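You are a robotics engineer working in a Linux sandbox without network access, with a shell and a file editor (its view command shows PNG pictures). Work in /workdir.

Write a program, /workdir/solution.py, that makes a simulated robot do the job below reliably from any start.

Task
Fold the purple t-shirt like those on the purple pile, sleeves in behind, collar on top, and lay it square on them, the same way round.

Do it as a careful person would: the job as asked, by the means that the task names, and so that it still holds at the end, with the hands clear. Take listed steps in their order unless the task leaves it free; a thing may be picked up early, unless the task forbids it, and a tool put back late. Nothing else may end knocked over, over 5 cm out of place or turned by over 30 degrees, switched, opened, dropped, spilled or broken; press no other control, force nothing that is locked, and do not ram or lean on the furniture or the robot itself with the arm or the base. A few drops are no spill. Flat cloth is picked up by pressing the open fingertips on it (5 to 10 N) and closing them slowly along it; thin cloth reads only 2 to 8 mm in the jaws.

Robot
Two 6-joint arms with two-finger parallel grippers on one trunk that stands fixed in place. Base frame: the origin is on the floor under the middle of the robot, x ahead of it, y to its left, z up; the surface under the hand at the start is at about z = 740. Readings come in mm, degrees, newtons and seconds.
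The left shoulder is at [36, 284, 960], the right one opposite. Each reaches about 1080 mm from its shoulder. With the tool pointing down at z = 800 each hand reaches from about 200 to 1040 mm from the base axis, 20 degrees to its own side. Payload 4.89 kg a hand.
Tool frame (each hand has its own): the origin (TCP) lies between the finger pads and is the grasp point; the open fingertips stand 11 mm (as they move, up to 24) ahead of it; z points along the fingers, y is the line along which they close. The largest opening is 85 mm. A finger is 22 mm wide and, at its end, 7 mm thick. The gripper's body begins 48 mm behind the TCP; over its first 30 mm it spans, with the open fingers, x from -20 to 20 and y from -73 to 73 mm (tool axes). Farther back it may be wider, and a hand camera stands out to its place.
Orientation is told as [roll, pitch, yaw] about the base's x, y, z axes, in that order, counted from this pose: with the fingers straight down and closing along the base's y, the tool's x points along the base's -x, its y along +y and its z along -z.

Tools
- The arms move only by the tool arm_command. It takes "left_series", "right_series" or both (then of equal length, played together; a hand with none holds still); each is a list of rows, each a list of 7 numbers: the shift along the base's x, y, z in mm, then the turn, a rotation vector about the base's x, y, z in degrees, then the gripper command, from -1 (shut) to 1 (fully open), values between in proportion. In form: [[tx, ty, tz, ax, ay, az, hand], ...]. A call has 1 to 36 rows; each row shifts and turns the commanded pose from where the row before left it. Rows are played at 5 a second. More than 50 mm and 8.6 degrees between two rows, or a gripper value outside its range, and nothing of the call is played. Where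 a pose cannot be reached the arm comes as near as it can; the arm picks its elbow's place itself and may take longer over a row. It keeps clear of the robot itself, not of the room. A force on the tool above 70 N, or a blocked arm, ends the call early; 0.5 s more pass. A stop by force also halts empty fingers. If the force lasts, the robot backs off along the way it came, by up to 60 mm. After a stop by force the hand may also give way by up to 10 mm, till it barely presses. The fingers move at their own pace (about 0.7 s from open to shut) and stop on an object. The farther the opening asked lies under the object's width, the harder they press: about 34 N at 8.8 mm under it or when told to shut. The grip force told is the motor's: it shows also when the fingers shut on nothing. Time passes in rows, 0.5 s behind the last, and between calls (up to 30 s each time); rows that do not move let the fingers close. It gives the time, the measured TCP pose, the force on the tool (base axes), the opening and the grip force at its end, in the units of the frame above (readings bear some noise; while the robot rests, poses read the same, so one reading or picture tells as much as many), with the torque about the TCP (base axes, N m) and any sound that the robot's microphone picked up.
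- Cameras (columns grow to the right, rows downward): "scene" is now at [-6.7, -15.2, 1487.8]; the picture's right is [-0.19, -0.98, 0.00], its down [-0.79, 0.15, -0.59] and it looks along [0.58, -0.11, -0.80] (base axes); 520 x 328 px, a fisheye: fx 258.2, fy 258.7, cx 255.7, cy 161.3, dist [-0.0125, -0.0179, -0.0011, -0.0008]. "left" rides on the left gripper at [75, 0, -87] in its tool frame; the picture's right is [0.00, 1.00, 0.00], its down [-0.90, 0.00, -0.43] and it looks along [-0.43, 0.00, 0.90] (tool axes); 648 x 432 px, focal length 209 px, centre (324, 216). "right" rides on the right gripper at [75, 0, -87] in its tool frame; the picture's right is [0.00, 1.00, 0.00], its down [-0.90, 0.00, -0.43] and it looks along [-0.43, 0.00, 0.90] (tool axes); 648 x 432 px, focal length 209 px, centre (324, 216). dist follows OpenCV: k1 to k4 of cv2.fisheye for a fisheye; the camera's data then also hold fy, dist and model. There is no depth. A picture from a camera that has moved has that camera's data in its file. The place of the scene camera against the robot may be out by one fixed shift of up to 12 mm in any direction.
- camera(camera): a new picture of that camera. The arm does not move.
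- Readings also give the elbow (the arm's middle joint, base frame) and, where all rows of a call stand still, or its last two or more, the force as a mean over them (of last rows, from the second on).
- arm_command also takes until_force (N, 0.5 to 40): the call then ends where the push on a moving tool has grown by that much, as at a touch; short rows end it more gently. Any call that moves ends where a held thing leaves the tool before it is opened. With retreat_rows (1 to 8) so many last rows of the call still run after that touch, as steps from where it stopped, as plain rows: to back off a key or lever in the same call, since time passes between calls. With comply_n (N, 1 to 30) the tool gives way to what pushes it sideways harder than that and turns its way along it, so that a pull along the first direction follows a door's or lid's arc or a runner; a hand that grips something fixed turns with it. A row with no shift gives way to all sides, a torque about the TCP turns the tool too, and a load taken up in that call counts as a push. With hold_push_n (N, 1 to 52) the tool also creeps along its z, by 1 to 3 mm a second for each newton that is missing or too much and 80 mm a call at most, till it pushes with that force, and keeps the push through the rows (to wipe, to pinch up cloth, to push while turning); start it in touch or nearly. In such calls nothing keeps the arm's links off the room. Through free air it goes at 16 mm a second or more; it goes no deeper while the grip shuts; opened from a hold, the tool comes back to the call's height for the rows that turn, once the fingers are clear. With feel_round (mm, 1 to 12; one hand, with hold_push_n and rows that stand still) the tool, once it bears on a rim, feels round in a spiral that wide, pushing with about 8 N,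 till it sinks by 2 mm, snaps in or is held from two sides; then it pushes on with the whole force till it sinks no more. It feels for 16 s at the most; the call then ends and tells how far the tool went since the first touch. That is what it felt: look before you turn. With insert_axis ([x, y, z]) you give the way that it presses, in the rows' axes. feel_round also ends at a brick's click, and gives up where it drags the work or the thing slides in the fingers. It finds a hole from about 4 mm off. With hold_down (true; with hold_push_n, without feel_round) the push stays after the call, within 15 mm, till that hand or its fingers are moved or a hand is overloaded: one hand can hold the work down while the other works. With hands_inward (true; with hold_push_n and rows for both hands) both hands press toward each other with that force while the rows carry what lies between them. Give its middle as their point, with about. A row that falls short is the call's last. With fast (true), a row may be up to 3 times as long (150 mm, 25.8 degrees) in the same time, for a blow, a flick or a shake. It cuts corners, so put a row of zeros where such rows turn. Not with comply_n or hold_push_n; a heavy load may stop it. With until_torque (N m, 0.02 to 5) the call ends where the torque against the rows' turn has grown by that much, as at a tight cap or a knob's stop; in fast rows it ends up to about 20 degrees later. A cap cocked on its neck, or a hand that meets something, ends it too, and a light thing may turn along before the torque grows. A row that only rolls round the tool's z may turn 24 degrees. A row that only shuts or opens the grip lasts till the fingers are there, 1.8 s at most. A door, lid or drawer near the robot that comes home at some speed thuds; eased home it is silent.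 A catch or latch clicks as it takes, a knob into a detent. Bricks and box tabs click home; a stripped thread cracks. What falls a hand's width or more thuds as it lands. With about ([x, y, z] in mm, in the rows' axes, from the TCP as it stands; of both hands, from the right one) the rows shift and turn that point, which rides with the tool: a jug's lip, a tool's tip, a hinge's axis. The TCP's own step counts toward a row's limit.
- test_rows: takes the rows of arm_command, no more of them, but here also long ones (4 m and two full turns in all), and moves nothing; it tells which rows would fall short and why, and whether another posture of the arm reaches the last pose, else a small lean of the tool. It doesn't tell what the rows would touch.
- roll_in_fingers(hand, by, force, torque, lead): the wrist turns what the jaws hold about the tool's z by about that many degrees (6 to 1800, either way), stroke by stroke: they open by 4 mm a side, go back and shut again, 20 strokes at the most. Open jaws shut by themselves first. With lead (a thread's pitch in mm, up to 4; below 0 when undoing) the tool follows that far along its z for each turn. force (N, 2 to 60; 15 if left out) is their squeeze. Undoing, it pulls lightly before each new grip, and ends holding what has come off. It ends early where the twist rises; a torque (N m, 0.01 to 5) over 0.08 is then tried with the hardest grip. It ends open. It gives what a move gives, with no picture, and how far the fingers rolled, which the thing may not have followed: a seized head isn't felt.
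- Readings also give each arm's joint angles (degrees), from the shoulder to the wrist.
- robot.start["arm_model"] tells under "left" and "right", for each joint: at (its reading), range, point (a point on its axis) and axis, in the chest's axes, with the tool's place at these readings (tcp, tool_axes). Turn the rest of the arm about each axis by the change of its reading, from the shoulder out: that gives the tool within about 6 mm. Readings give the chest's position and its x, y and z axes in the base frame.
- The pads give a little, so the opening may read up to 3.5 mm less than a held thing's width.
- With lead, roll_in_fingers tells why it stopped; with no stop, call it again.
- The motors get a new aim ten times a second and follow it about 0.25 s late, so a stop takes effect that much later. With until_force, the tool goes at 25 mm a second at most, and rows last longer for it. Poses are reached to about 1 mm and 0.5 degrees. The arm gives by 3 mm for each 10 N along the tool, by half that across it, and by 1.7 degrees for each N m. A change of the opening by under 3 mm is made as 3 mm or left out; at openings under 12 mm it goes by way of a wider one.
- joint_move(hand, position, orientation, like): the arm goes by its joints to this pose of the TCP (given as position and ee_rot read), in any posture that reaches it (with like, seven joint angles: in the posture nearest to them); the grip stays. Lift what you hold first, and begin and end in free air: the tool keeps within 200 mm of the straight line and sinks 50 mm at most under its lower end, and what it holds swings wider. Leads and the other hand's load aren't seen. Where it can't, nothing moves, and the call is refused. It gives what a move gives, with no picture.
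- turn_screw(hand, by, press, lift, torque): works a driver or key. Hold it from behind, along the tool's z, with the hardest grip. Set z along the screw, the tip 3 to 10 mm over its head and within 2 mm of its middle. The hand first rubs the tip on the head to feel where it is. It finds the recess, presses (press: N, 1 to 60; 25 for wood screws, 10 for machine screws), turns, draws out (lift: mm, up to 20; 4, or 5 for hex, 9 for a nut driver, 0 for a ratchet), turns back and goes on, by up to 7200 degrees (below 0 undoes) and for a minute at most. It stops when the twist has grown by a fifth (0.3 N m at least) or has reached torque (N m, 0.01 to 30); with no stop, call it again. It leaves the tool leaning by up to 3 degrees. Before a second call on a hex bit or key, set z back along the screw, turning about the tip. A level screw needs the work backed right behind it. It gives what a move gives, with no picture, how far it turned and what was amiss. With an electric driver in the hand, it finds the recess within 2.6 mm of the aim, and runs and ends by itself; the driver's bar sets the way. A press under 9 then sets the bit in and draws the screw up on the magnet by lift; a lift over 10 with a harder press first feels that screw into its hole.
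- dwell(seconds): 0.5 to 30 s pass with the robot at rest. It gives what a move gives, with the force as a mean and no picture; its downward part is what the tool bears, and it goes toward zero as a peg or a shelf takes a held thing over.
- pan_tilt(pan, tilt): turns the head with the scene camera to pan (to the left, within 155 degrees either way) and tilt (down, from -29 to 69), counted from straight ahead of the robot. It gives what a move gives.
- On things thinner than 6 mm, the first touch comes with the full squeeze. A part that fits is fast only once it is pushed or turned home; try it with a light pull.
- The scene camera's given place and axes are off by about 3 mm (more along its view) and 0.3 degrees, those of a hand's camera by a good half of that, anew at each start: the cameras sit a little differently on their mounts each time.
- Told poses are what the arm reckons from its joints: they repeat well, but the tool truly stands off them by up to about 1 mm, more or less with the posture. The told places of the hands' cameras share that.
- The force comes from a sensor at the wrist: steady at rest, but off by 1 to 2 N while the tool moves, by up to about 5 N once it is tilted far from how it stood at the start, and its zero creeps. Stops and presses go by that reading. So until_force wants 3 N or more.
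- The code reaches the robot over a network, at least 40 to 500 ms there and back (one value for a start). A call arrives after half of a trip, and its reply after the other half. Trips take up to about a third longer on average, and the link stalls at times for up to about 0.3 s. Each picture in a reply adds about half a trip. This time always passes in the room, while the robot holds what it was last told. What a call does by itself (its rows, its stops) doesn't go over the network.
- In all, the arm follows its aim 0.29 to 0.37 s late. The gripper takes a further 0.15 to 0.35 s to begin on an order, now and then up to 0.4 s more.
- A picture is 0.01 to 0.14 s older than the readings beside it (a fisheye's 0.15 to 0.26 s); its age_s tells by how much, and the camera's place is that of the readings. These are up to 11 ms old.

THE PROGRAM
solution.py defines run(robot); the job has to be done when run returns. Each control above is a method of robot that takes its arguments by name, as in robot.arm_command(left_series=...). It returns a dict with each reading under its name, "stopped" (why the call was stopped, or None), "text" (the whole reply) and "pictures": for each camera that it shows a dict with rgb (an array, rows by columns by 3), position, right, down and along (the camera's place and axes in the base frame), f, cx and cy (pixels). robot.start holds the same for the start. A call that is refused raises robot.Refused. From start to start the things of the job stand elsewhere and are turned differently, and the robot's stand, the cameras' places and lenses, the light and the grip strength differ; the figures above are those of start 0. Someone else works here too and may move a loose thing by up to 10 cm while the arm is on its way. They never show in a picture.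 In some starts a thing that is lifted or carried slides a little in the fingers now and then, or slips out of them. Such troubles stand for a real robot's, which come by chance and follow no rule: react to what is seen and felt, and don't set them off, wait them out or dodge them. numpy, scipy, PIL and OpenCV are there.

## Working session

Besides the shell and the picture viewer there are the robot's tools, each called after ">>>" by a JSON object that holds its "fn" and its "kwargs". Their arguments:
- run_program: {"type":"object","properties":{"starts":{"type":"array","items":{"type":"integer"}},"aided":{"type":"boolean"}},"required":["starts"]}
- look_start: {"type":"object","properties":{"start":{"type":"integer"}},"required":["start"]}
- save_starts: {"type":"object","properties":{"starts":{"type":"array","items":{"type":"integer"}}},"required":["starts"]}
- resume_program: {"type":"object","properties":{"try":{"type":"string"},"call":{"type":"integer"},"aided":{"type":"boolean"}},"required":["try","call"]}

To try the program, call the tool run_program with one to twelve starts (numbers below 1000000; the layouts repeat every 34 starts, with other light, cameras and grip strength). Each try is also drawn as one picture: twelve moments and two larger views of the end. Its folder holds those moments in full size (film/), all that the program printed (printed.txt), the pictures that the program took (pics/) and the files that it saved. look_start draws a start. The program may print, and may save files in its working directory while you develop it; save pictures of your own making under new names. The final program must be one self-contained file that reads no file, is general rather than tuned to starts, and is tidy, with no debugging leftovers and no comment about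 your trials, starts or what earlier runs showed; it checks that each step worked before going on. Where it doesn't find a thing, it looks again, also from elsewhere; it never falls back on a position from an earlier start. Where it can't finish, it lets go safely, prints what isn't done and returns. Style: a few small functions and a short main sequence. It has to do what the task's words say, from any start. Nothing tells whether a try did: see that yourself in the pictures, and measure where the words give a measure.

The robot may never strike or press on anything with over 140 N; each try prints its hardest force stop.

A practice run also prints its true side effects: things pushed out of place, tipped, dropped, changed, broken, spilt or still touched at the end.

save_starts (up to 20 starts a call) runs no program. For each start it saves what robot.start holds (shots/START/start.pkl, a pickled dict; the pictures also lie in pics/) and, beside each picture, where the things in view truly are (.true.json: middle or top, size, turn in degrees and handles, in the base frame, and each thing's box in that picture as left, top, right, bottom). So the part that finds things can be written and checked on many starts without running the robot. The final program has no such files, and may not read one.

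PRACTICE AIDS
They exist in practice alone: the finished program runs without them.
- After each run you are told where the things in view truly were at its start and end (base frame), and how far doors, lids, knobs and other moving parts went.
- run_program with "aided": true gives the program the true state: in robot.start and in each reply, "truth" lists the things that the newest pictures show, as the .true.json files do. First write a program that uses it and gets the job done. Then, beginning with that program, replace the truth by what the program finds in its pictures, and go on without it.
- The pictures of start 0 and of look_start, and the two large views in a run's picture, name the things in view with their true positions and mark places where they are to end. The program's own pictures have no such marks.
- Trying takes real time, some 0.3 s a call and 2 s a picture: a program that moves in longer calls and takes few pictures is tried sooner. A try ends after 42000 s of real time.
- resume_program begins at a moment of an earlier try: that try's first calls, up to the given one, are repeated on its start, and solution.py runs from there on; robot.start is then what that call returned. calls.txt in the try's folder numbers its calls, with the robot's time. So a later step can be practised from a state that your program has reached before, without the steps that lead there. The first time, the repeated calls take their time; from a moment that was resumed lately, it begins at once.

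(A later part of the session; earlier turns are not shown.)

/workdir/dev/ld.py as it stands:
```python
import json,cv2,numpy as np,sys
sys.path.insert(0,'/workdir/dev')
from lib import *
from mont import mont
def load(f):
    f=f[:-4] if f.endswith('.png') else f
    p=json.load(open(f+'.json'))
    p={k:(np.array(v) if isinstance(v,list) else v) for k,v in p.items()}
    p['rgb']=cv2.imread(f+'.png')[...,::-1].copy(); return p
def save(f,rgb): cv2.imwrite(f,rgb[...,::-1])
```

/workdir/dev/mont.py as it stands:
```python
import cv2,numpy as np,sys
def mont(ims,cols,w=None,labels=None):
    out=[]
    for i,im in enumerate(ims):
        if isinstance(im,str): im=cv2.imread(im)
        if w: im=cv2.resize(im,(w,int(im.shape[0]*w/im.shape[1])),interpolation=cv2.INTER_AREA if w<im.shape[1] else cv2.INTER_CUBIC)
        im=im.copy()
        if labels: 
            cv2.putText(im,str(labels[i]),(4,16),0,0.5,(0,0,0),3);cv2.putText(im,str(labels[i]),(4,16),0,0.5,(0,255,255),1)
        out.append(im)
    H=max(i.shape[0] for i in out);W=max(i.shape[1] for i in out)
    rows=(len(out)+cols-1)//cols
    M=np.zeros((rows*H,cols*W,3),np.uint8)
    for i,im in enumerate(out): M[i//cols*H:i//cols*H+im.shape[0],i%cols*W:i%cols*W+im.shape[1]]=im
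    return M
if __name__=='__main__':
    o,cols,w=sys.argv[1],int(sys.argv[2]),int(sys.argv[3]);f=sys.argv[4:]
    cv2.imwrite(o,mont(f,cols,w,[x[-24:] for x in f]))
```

View /workdir/pics/a.png

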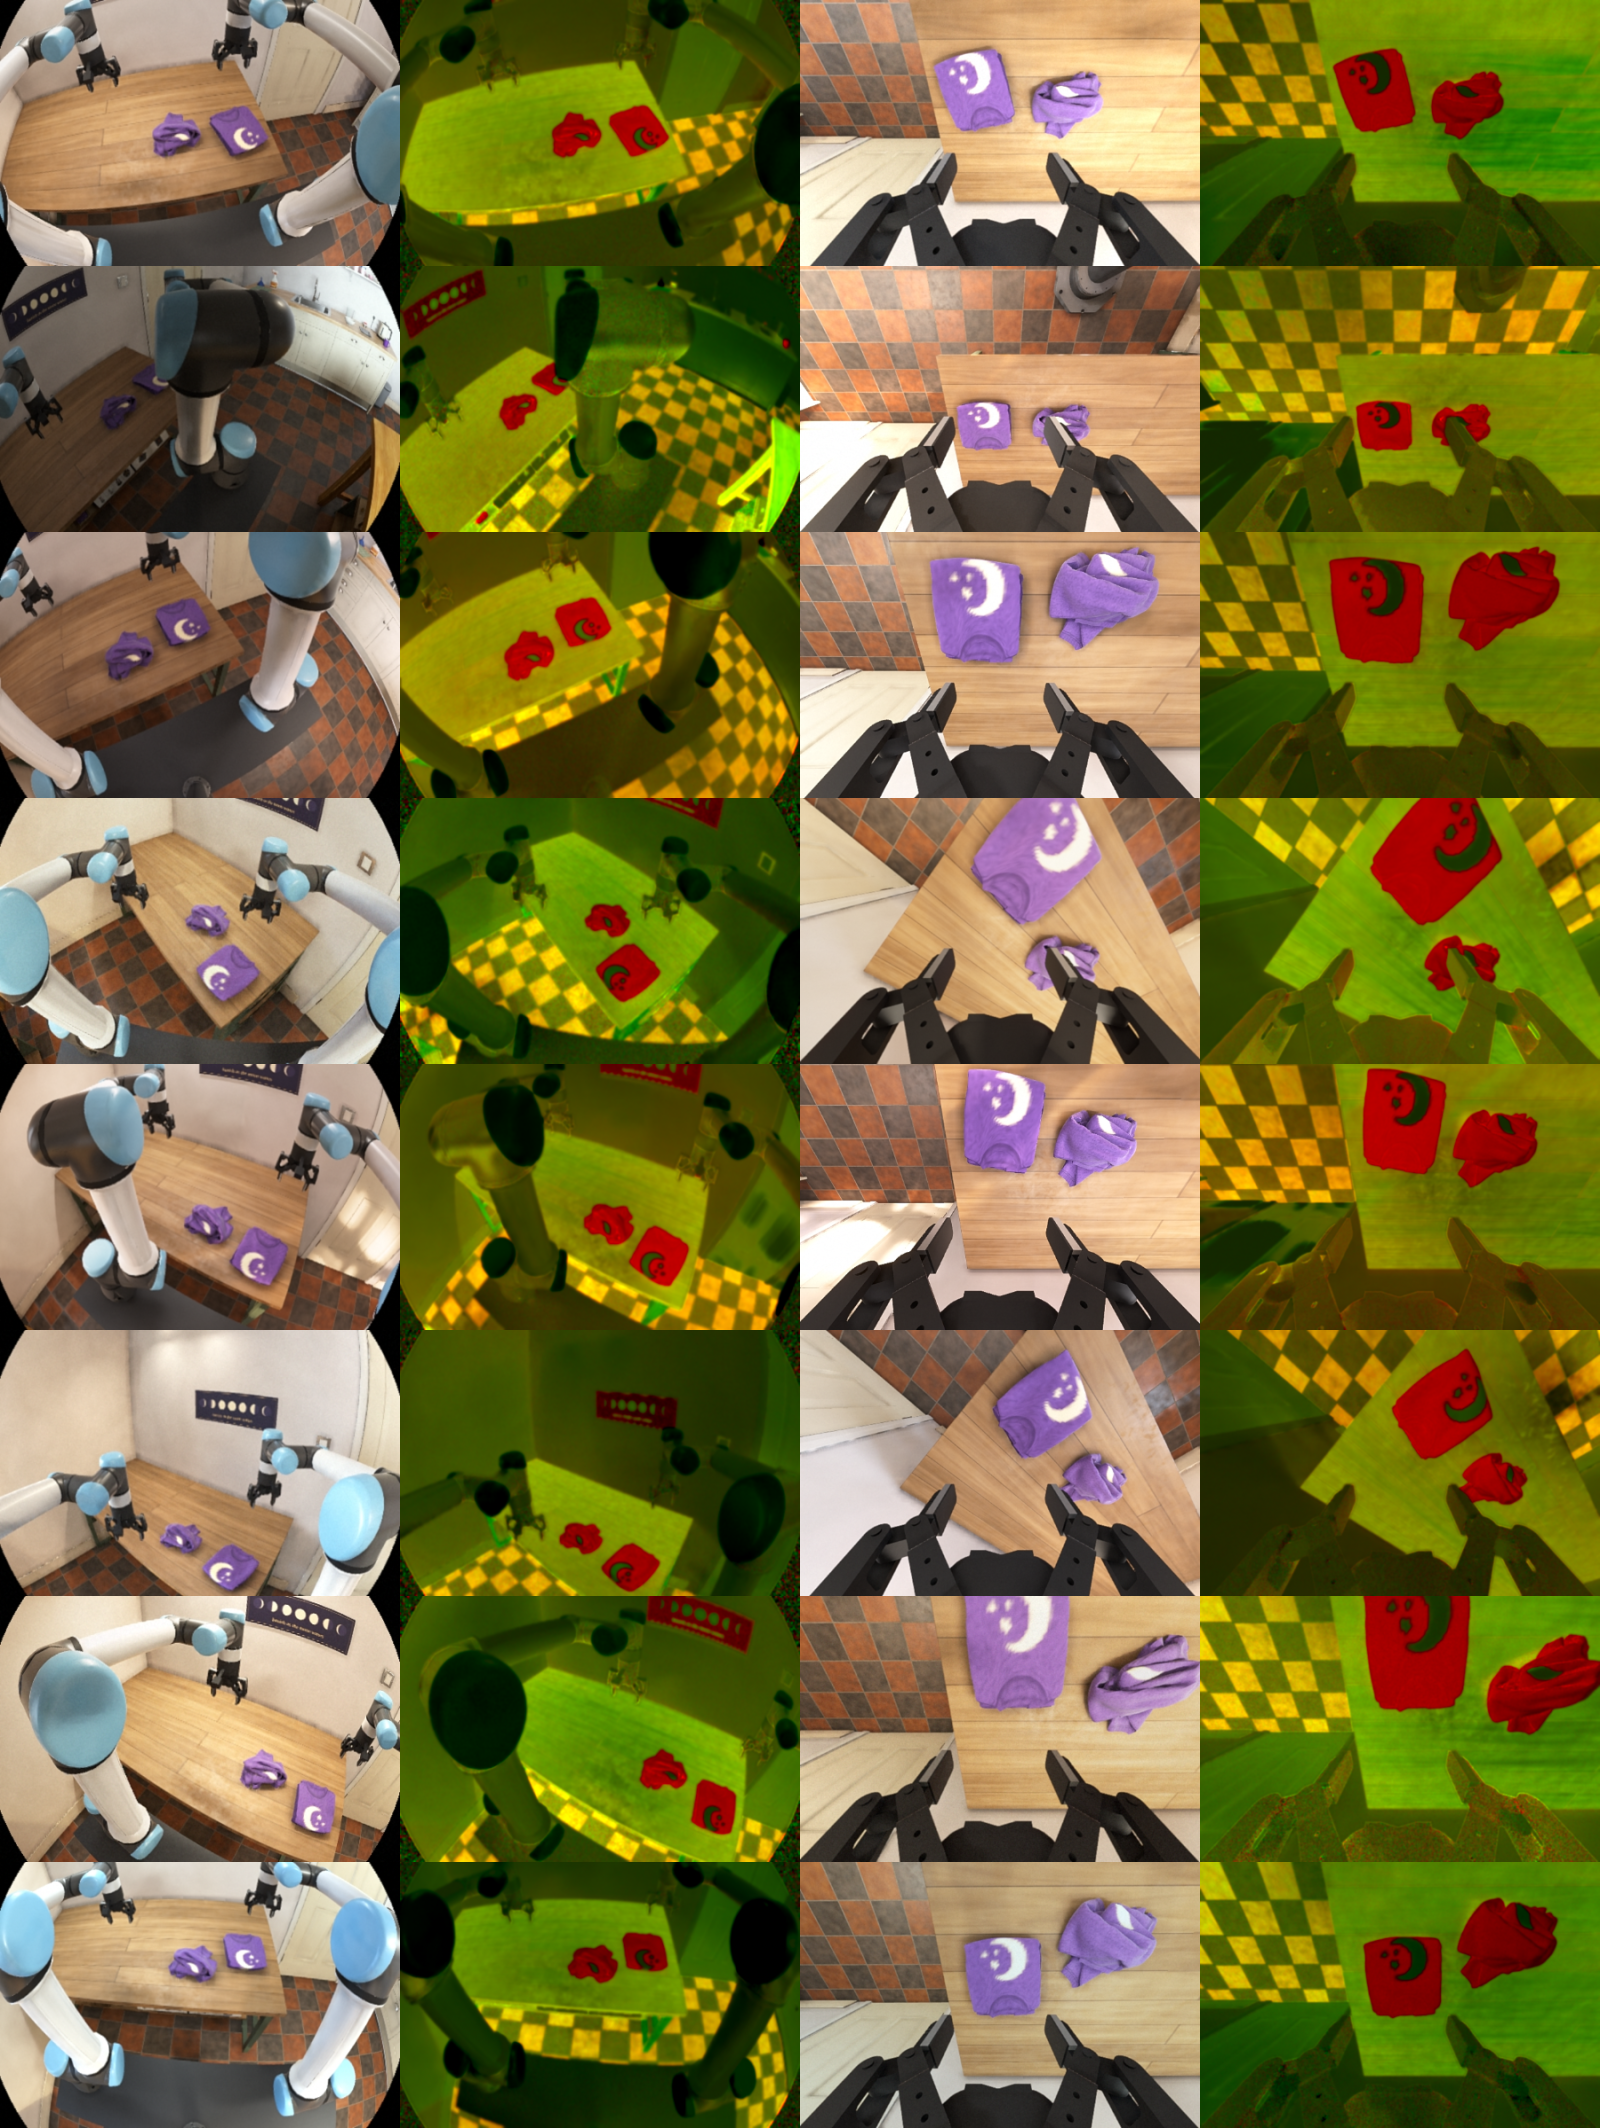

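```bash
cd /workdir; mkdir -p src; cat > src/a_head.py <<'E'
"""Spread out the crumpled t-shirt, fold it like those on the pile and lay it on them."""
import itertools
from collections import namedtuple

import cv2
import numpy as np
from scipy import ndimage, optimize
from scipy.spatial.transform import Rotation

HANDS = ("left", "right")
TABLE_Z = 740.0


class Trouble(Exception):
    """A step has failed in a way that the step itself cannot mend."""


# ---------------------------------------------------------------- plane geometry

def unit(v):
    return np.asarray(v, float) / (np.linalg.norm(v) + 1e-9)


def along(degrees):
    return np.array([np.cos(np.radians(degrees)), np.sin(np.radians(degrees))])


def bearing(v):
    return np.degrees(np.arctan2(v[1], v[0]))


def across(v):
    return np.array([-v[1], v[0]])


def wrap(degrees, period=360.0):
    return (degrees + period / 2) % period - period / 2


class Box(namedtuple("Box", "centre heading length width")):
    """A rectangle in the plane. Its own coordinates run along the heading and to the left of it."""

    def axes(self):
        return np.array([along(self.heading), along(self.heading + 90)])

    def place(self, own):
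        return self.centre + np.asarray(own, float) @ self.axes()

    def own(self, points):
        return (np.asarray(points, float)[..., :2] - self.centre) @ self.axes().T

    def outside(self, points):
        """Signed distance of points from the outline, negative within."""
        over = np.abs(self.own(points)) - (self.length / 2, self.width / 2)
        return np.linalg.norm(np.maximum(over, 0), axis=-1) + np.minimum(over.max(-1), 0)

    def corners(self):
        return self.place(np.array([[1, 1], [1, -1], [-1, -1], [-1, 1]]) * (self.length / 2, self.width / 2))


def box_round(points):
    """The smallest rectangle round the points, headed along its longer side."""
    centre, (a, b), angle = cv2.minAreaRect(np.asarray(points, np.float32))
    return Box(np.array(centre), angle + (0 if a >= b else 90), max(a, b), min(a, b))

E
cat > src/b_see.py <<'E'

# ---------------------------------------------------------------- pictures

def project(picture, points):
    """Pixels of base-frame points; those out of view land far outside the picture."""
    axes = np.array([picture["right"], picture["down"], picture["along"]], np.float32)
    x, y, z = np.moveaxis((points - np.asarray(picture["position"], np.float32)) @ axes.T, -1, 0)
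    if picture.get("model") == "fisheye":
        radius = np.hypot(x, y) + 1e-6
        angle = np.arctan2(radius, z)
        scale = angle * np.polyval([*picture["dist"][::-1], 1.0], angle ** 2) / radius
        scale = np.where(angle < 1.0, scale, 1e4)
    else:
        scale = np.where(z > 1, 1 / np.maximum(z, 1), 1e4)
    u = picture["cx"] + picture["f"] * x * scale
    v = picture["cy"] + picture.get("fy", picture["f"]) * y * scale
    return np.stack([u - 0.5, v - 0.5], -1).astype(np.float32)


def colours(rgb):
    """Redness, yellowness and brightness as logarithms; the first two hardly change with the light."""
    red, green, blue = np.moveaxis(np.log(rgb.astype(np.float32) + 6), -1, 0)
    return red - green, green - blue, green


def is_purple(rgb):
    redness, yellowness, _ = colours(rgb)
    return (yellowness < -0.13) & (redness > 0.03) & (rgb[..., 2] > 22)


def disc(radius):
    size = 2 * max(1, round(radius)) + 1
    return cv2.getStructuringElement(cv2.MORPH_ELLIPSE, (size, size))


def morph(mask, operation, radius):
    return cv2.morphologyEx(mask.astype(np.uint8), operation, disc(radius)) > 0


def blobs(mask, least):
    """The connected parts of a mask that have at least so many pixels, the largest first."""
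    count, labels, stats, _ = cv2.connectedComponentsWithStats(mask.astype(np.uint8))
    order = sorted(range(1, count), key=lambda i: -stats[i, cv2.CC_STAT_AREA])
    return [labels == i for i in order if stats[i, cv2.CC_STAT_AREA] >= least]


class Grid:
    """A level patch of the base frame as an image: columns run along x, rows along y."""

    def __init__(self, centre, half_size, step):
        self.step = step
        self.origin = np.asarray(centre, float) - half_size
        ticks = np.arange(0, 2 * half_size, step, dtype=np.float32)
        self.points = np.stack(np.meshgrid(ticks, ticks), -1) + self.origin.astype(np.float32)

    def view(self, picture, height):
        """The picture as it falls on the patch at that height; what is out of view is black."""
        level = np.full(self.points.shape[:2] + (1,), height, np.float32)
        pixels = project(picture, np.concatenate([self.points, level], -1))
        return cv2.remap(np.ascontiguousarray(picture["rgb"]), pixels, None, cv2.INTER_LINEAR)

    def pixels(self, points):
        return (np.asarray(points) - self.origin) / self.step

    def outline(self, mask):
        contours, _ = cv2.findContours(mask.astype(np.uint8), cv2.RETR_EXTERNAL, cv2.CHAIN_APPROX_NONE)
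        return max(contours, key=len)[:, 0] * self.step + self.origin

    def area(self, mask):
        return mask.sum() * self.step ** 2


def cloth_masks(rgb, step):
    """All the purple cloth in a top view, and the pale print on it."""
    purple = morph(is_purple(rgb), cv2.MORPH_OPEN, 1)
    if not purple.any():
        return purple, purple
    _, yellowness, brightness = colours(rgb)
    near = morph(purple, cv2.MORPH_DILATE, 30 / step)
    wood = np.median(yellowness[near & ~purple])
    pale = (yellowness < 0.5 * wood) & (brightness > np.median(brightness[purple]) + 0.3)
    pale = morph(pale & ~purple & morph(purple, cv2.MORPH_CLOSE, 30 / step), cv2.MORPH_OPEN, 1)
    return morph(purple | pale, cv2.MORPH_CLOSE, 1), pale


def find_table(pictures):
    """The table top: the rectangle round all that has the colour of the wood beside the shirts."""
    grid = Grid((900, 100), 1300, 6.0)
    top = np.zeros(grid.points.shape[:2], bool)
    for picture in pictures:
        rgb = cv2.GaussianBlur(grid.view(picture, TABLE_Z), (0, 0), 0.8)
        cloth = morph(is_purple(rgb), cv2.MORPH_OPEN, 3) & (np.linalg.norm(grid.points, axis=-1) < 1200)
        beside = morph(cloth, cv2.MORPH_DILATE, 12) & ~morph(cloth, cv2.MORPH_DILATE, 4) & (rgb[..., 0] > 30)
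        if beside.sum() < 200:
            continue
        redness, yellowness, _ = colours(rgb)
        red, yellow = np.median(redness[beside]), np.median(yellowness[beside])
        wood = (np.abs(redness - red) < 0.09) & (np.abs(yellowness - yellow) < 0.3 * yellow)
        wood = morph(wood, cv2.MORPH_OPEN, 4)
        top |= sum((part for part in blobs(wood, 300) if (part & beside).any()), cloth)
    parts = blobs(morph(top, cv2.MORPH_CLOSE, 4), 3000)
    return box_round(grid.outline(morph(parts[0], cv2.MORPH_OPEN, 8))) if parts else None

E
cat > dev/mk.py <<'E'
import sys,glob
def source(tail=None):
    s=''.join(open(f).read() for f in sorted(glob.glob('/workdir/src/*.py')))
    return s+(open(tail).read() if tail else '')
def module(tail=None):
    import types
    m=types.ModuleType('sol'); src=source(tail); open('/tmp/sol_cur.py','w').write(src); exec(compile(src,'/tmp/sol_cur.py','exec'),m.__dict__); return m
if __name__=='__main__':
    open('/workdir/solution.py','w').write(source(sys.argv[1] if len(sys.argv)>1 else None))
E
python3 - <<'E'
import sys;sys.path.insert(0,'dev')
from ld import *
import pickle,mk,time
S=mk.module()
out={}
for i in range(36):
    s=pickle.load(open(f'shots/{i}/start.pkl','rb'))
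    t=time.time();b=S.find_table(s['pictures'].values())
    T=json.load(open(f'shots/{i}/pics/000_scene.true.json'))['things']
    h=S.wrap(b.heading-90,180)+90; b=b._replace(heading=h)
    print(i,b.centre.round(),round(h,1),round(b.length),round(b.width),'pile u,v',(b.own(T[1]['centre'])*[1,-1]+[b.length/2,b.width/2]).round(),'pile head',T[1]['yaw']+90,'%.1fs'%(time.time()-t))
E
```

```text
0 [636. 346.] 89.7 1664 824 pile u,v [170. 279.] pile head 14.0 0.1s
1 [1050.  205.] 45.0 1672 921 pile u,v [194. 361.] pile head -39.0 0.1s
2 [587. 309.] 90.0 1398 810 pile u,v [198. 291.] pile head 4.0 0.1s
3 [839. -18.] 90.0 1668 834 pile u,v [177. 302.] pile head 2.0 0.1s
4 [595. 364.] 89.5 1593 808 pile u,v [176. 296.] pile head 19.0 0.1s
5 [674. 354.] 90.0 1572 840 pile u,v [191. 296.] pile head -1.0 0.1s
6 [1121.  182.] 46.5 1684 867 pile u,v [232. 307.] pile head -48.0 0.1s
7 [827. 392.] 91.6 1655 859 pile u,v [166. 266.] pile head -3.0 0.1s
8 [635. 447.] 90.0 1662 822 pile u,v [169. 266.] pile head 9.0 0.1s
9 [632. 426.] 90.0 1548 816 pile u,v [195. 324.] pile head 15.0 0.1s
10 [641. 378.] 90.0 1572 810 pile u,v [198. 212.] pile head 16.0 0.1s
11 [641. 372.] 90.0 1620 834 pile u,v [175. 274.] pile head 11.0 0.1s
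12 [784. 439.] 89.6 1659 823 pile u,v [196. 353.] pile head 4.0 0.1s
13 [983. 231.] 46.2 1541 900 pile u,v [198. 276.] pile head -44.0 0.1s
14 [800. 174.] 90.4 1630 873 pile u,v [183. 416.] pile head -5.0 0.1s
15 [723. 399.] 90.8 1688 859 pile u,v [197. 203.] pile head 4.0 0.1s
16 [746. 579.] 90.0 1638 816 pile u,v [172. 294.] pile head -4.0 0.1s
17 [631. 239.] 90.5 1568 841 pile u,v [190. 330.] pile head 4.0 0.1s
18 [695. 253.] 89.6 1492 814 pile u,v [181. 309.] pile head 1.0 0.1s
19 [698. 606.] 90.0 1584 804 pile u,v [179. 173.] pile head -6.0 0.1s
20 [778. 415.] 89.5 1601 831 pile u,v [189. 353.] pile head 2.0 0.1s
21 [734. 306.] 89.7 1503 823 pile u,v [193. 271.] pile head 9.0 0.1s
22 [633. 207.] 91.5 1498 844 pile u,v [211. 223.] pile head -4.0 0.1s
23 [971. 141.] 45.0 1476 933 pile u,v [211. 366.] pile head -52.0 0.1s
24 [647. 279.] 90.0 1662 822 pile u,v [191. 298.] pile head -2.0 0.1s
25 [597. 340.] 89.6 1581 816 pile u,v [211. 183.] pile head -6.0 0.1s
26 [603. 393.] 89.7 1676 819 pile u,v [192. 256.] pile head -13.0 0.1s
27 [692. 462.] 90.0 1608 816 pile u,v [169. 289.] pile head -6.0 0.1s
28 [1157.  102.] 44.5 1671 832 pile u,v [186. 261.] pile head -53.0 0.1s
29 [602. 537.] 90.0 1638 804 pile u,v [160. 199.] pile head -2.0 0.1s
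30 [603. 272.] 89.6 1521 808 pile u,v [162. 304.] pile head 7.0 0.1s
31 [743. 207.] 90.0 1506 798 pile u,v [206. 311.] pile head -5.0 0.1s
32 [1024. -131.] 45.5 1618 936 pile u,v [156. 309.] pile head -38.0 0.1s
33 [695. 234.] 90.0 1956 822 pile u,v [493. 252.] pile head 4.0 0.1s
34 [635. 276.] 90.0 1536 810 pile u,v [178. 270.] pile head 14.0 0.1s
35 [1030.  128.] 45.0 1540 823 pile u,v [198. 272.] pile head -39.0 0.1s
```

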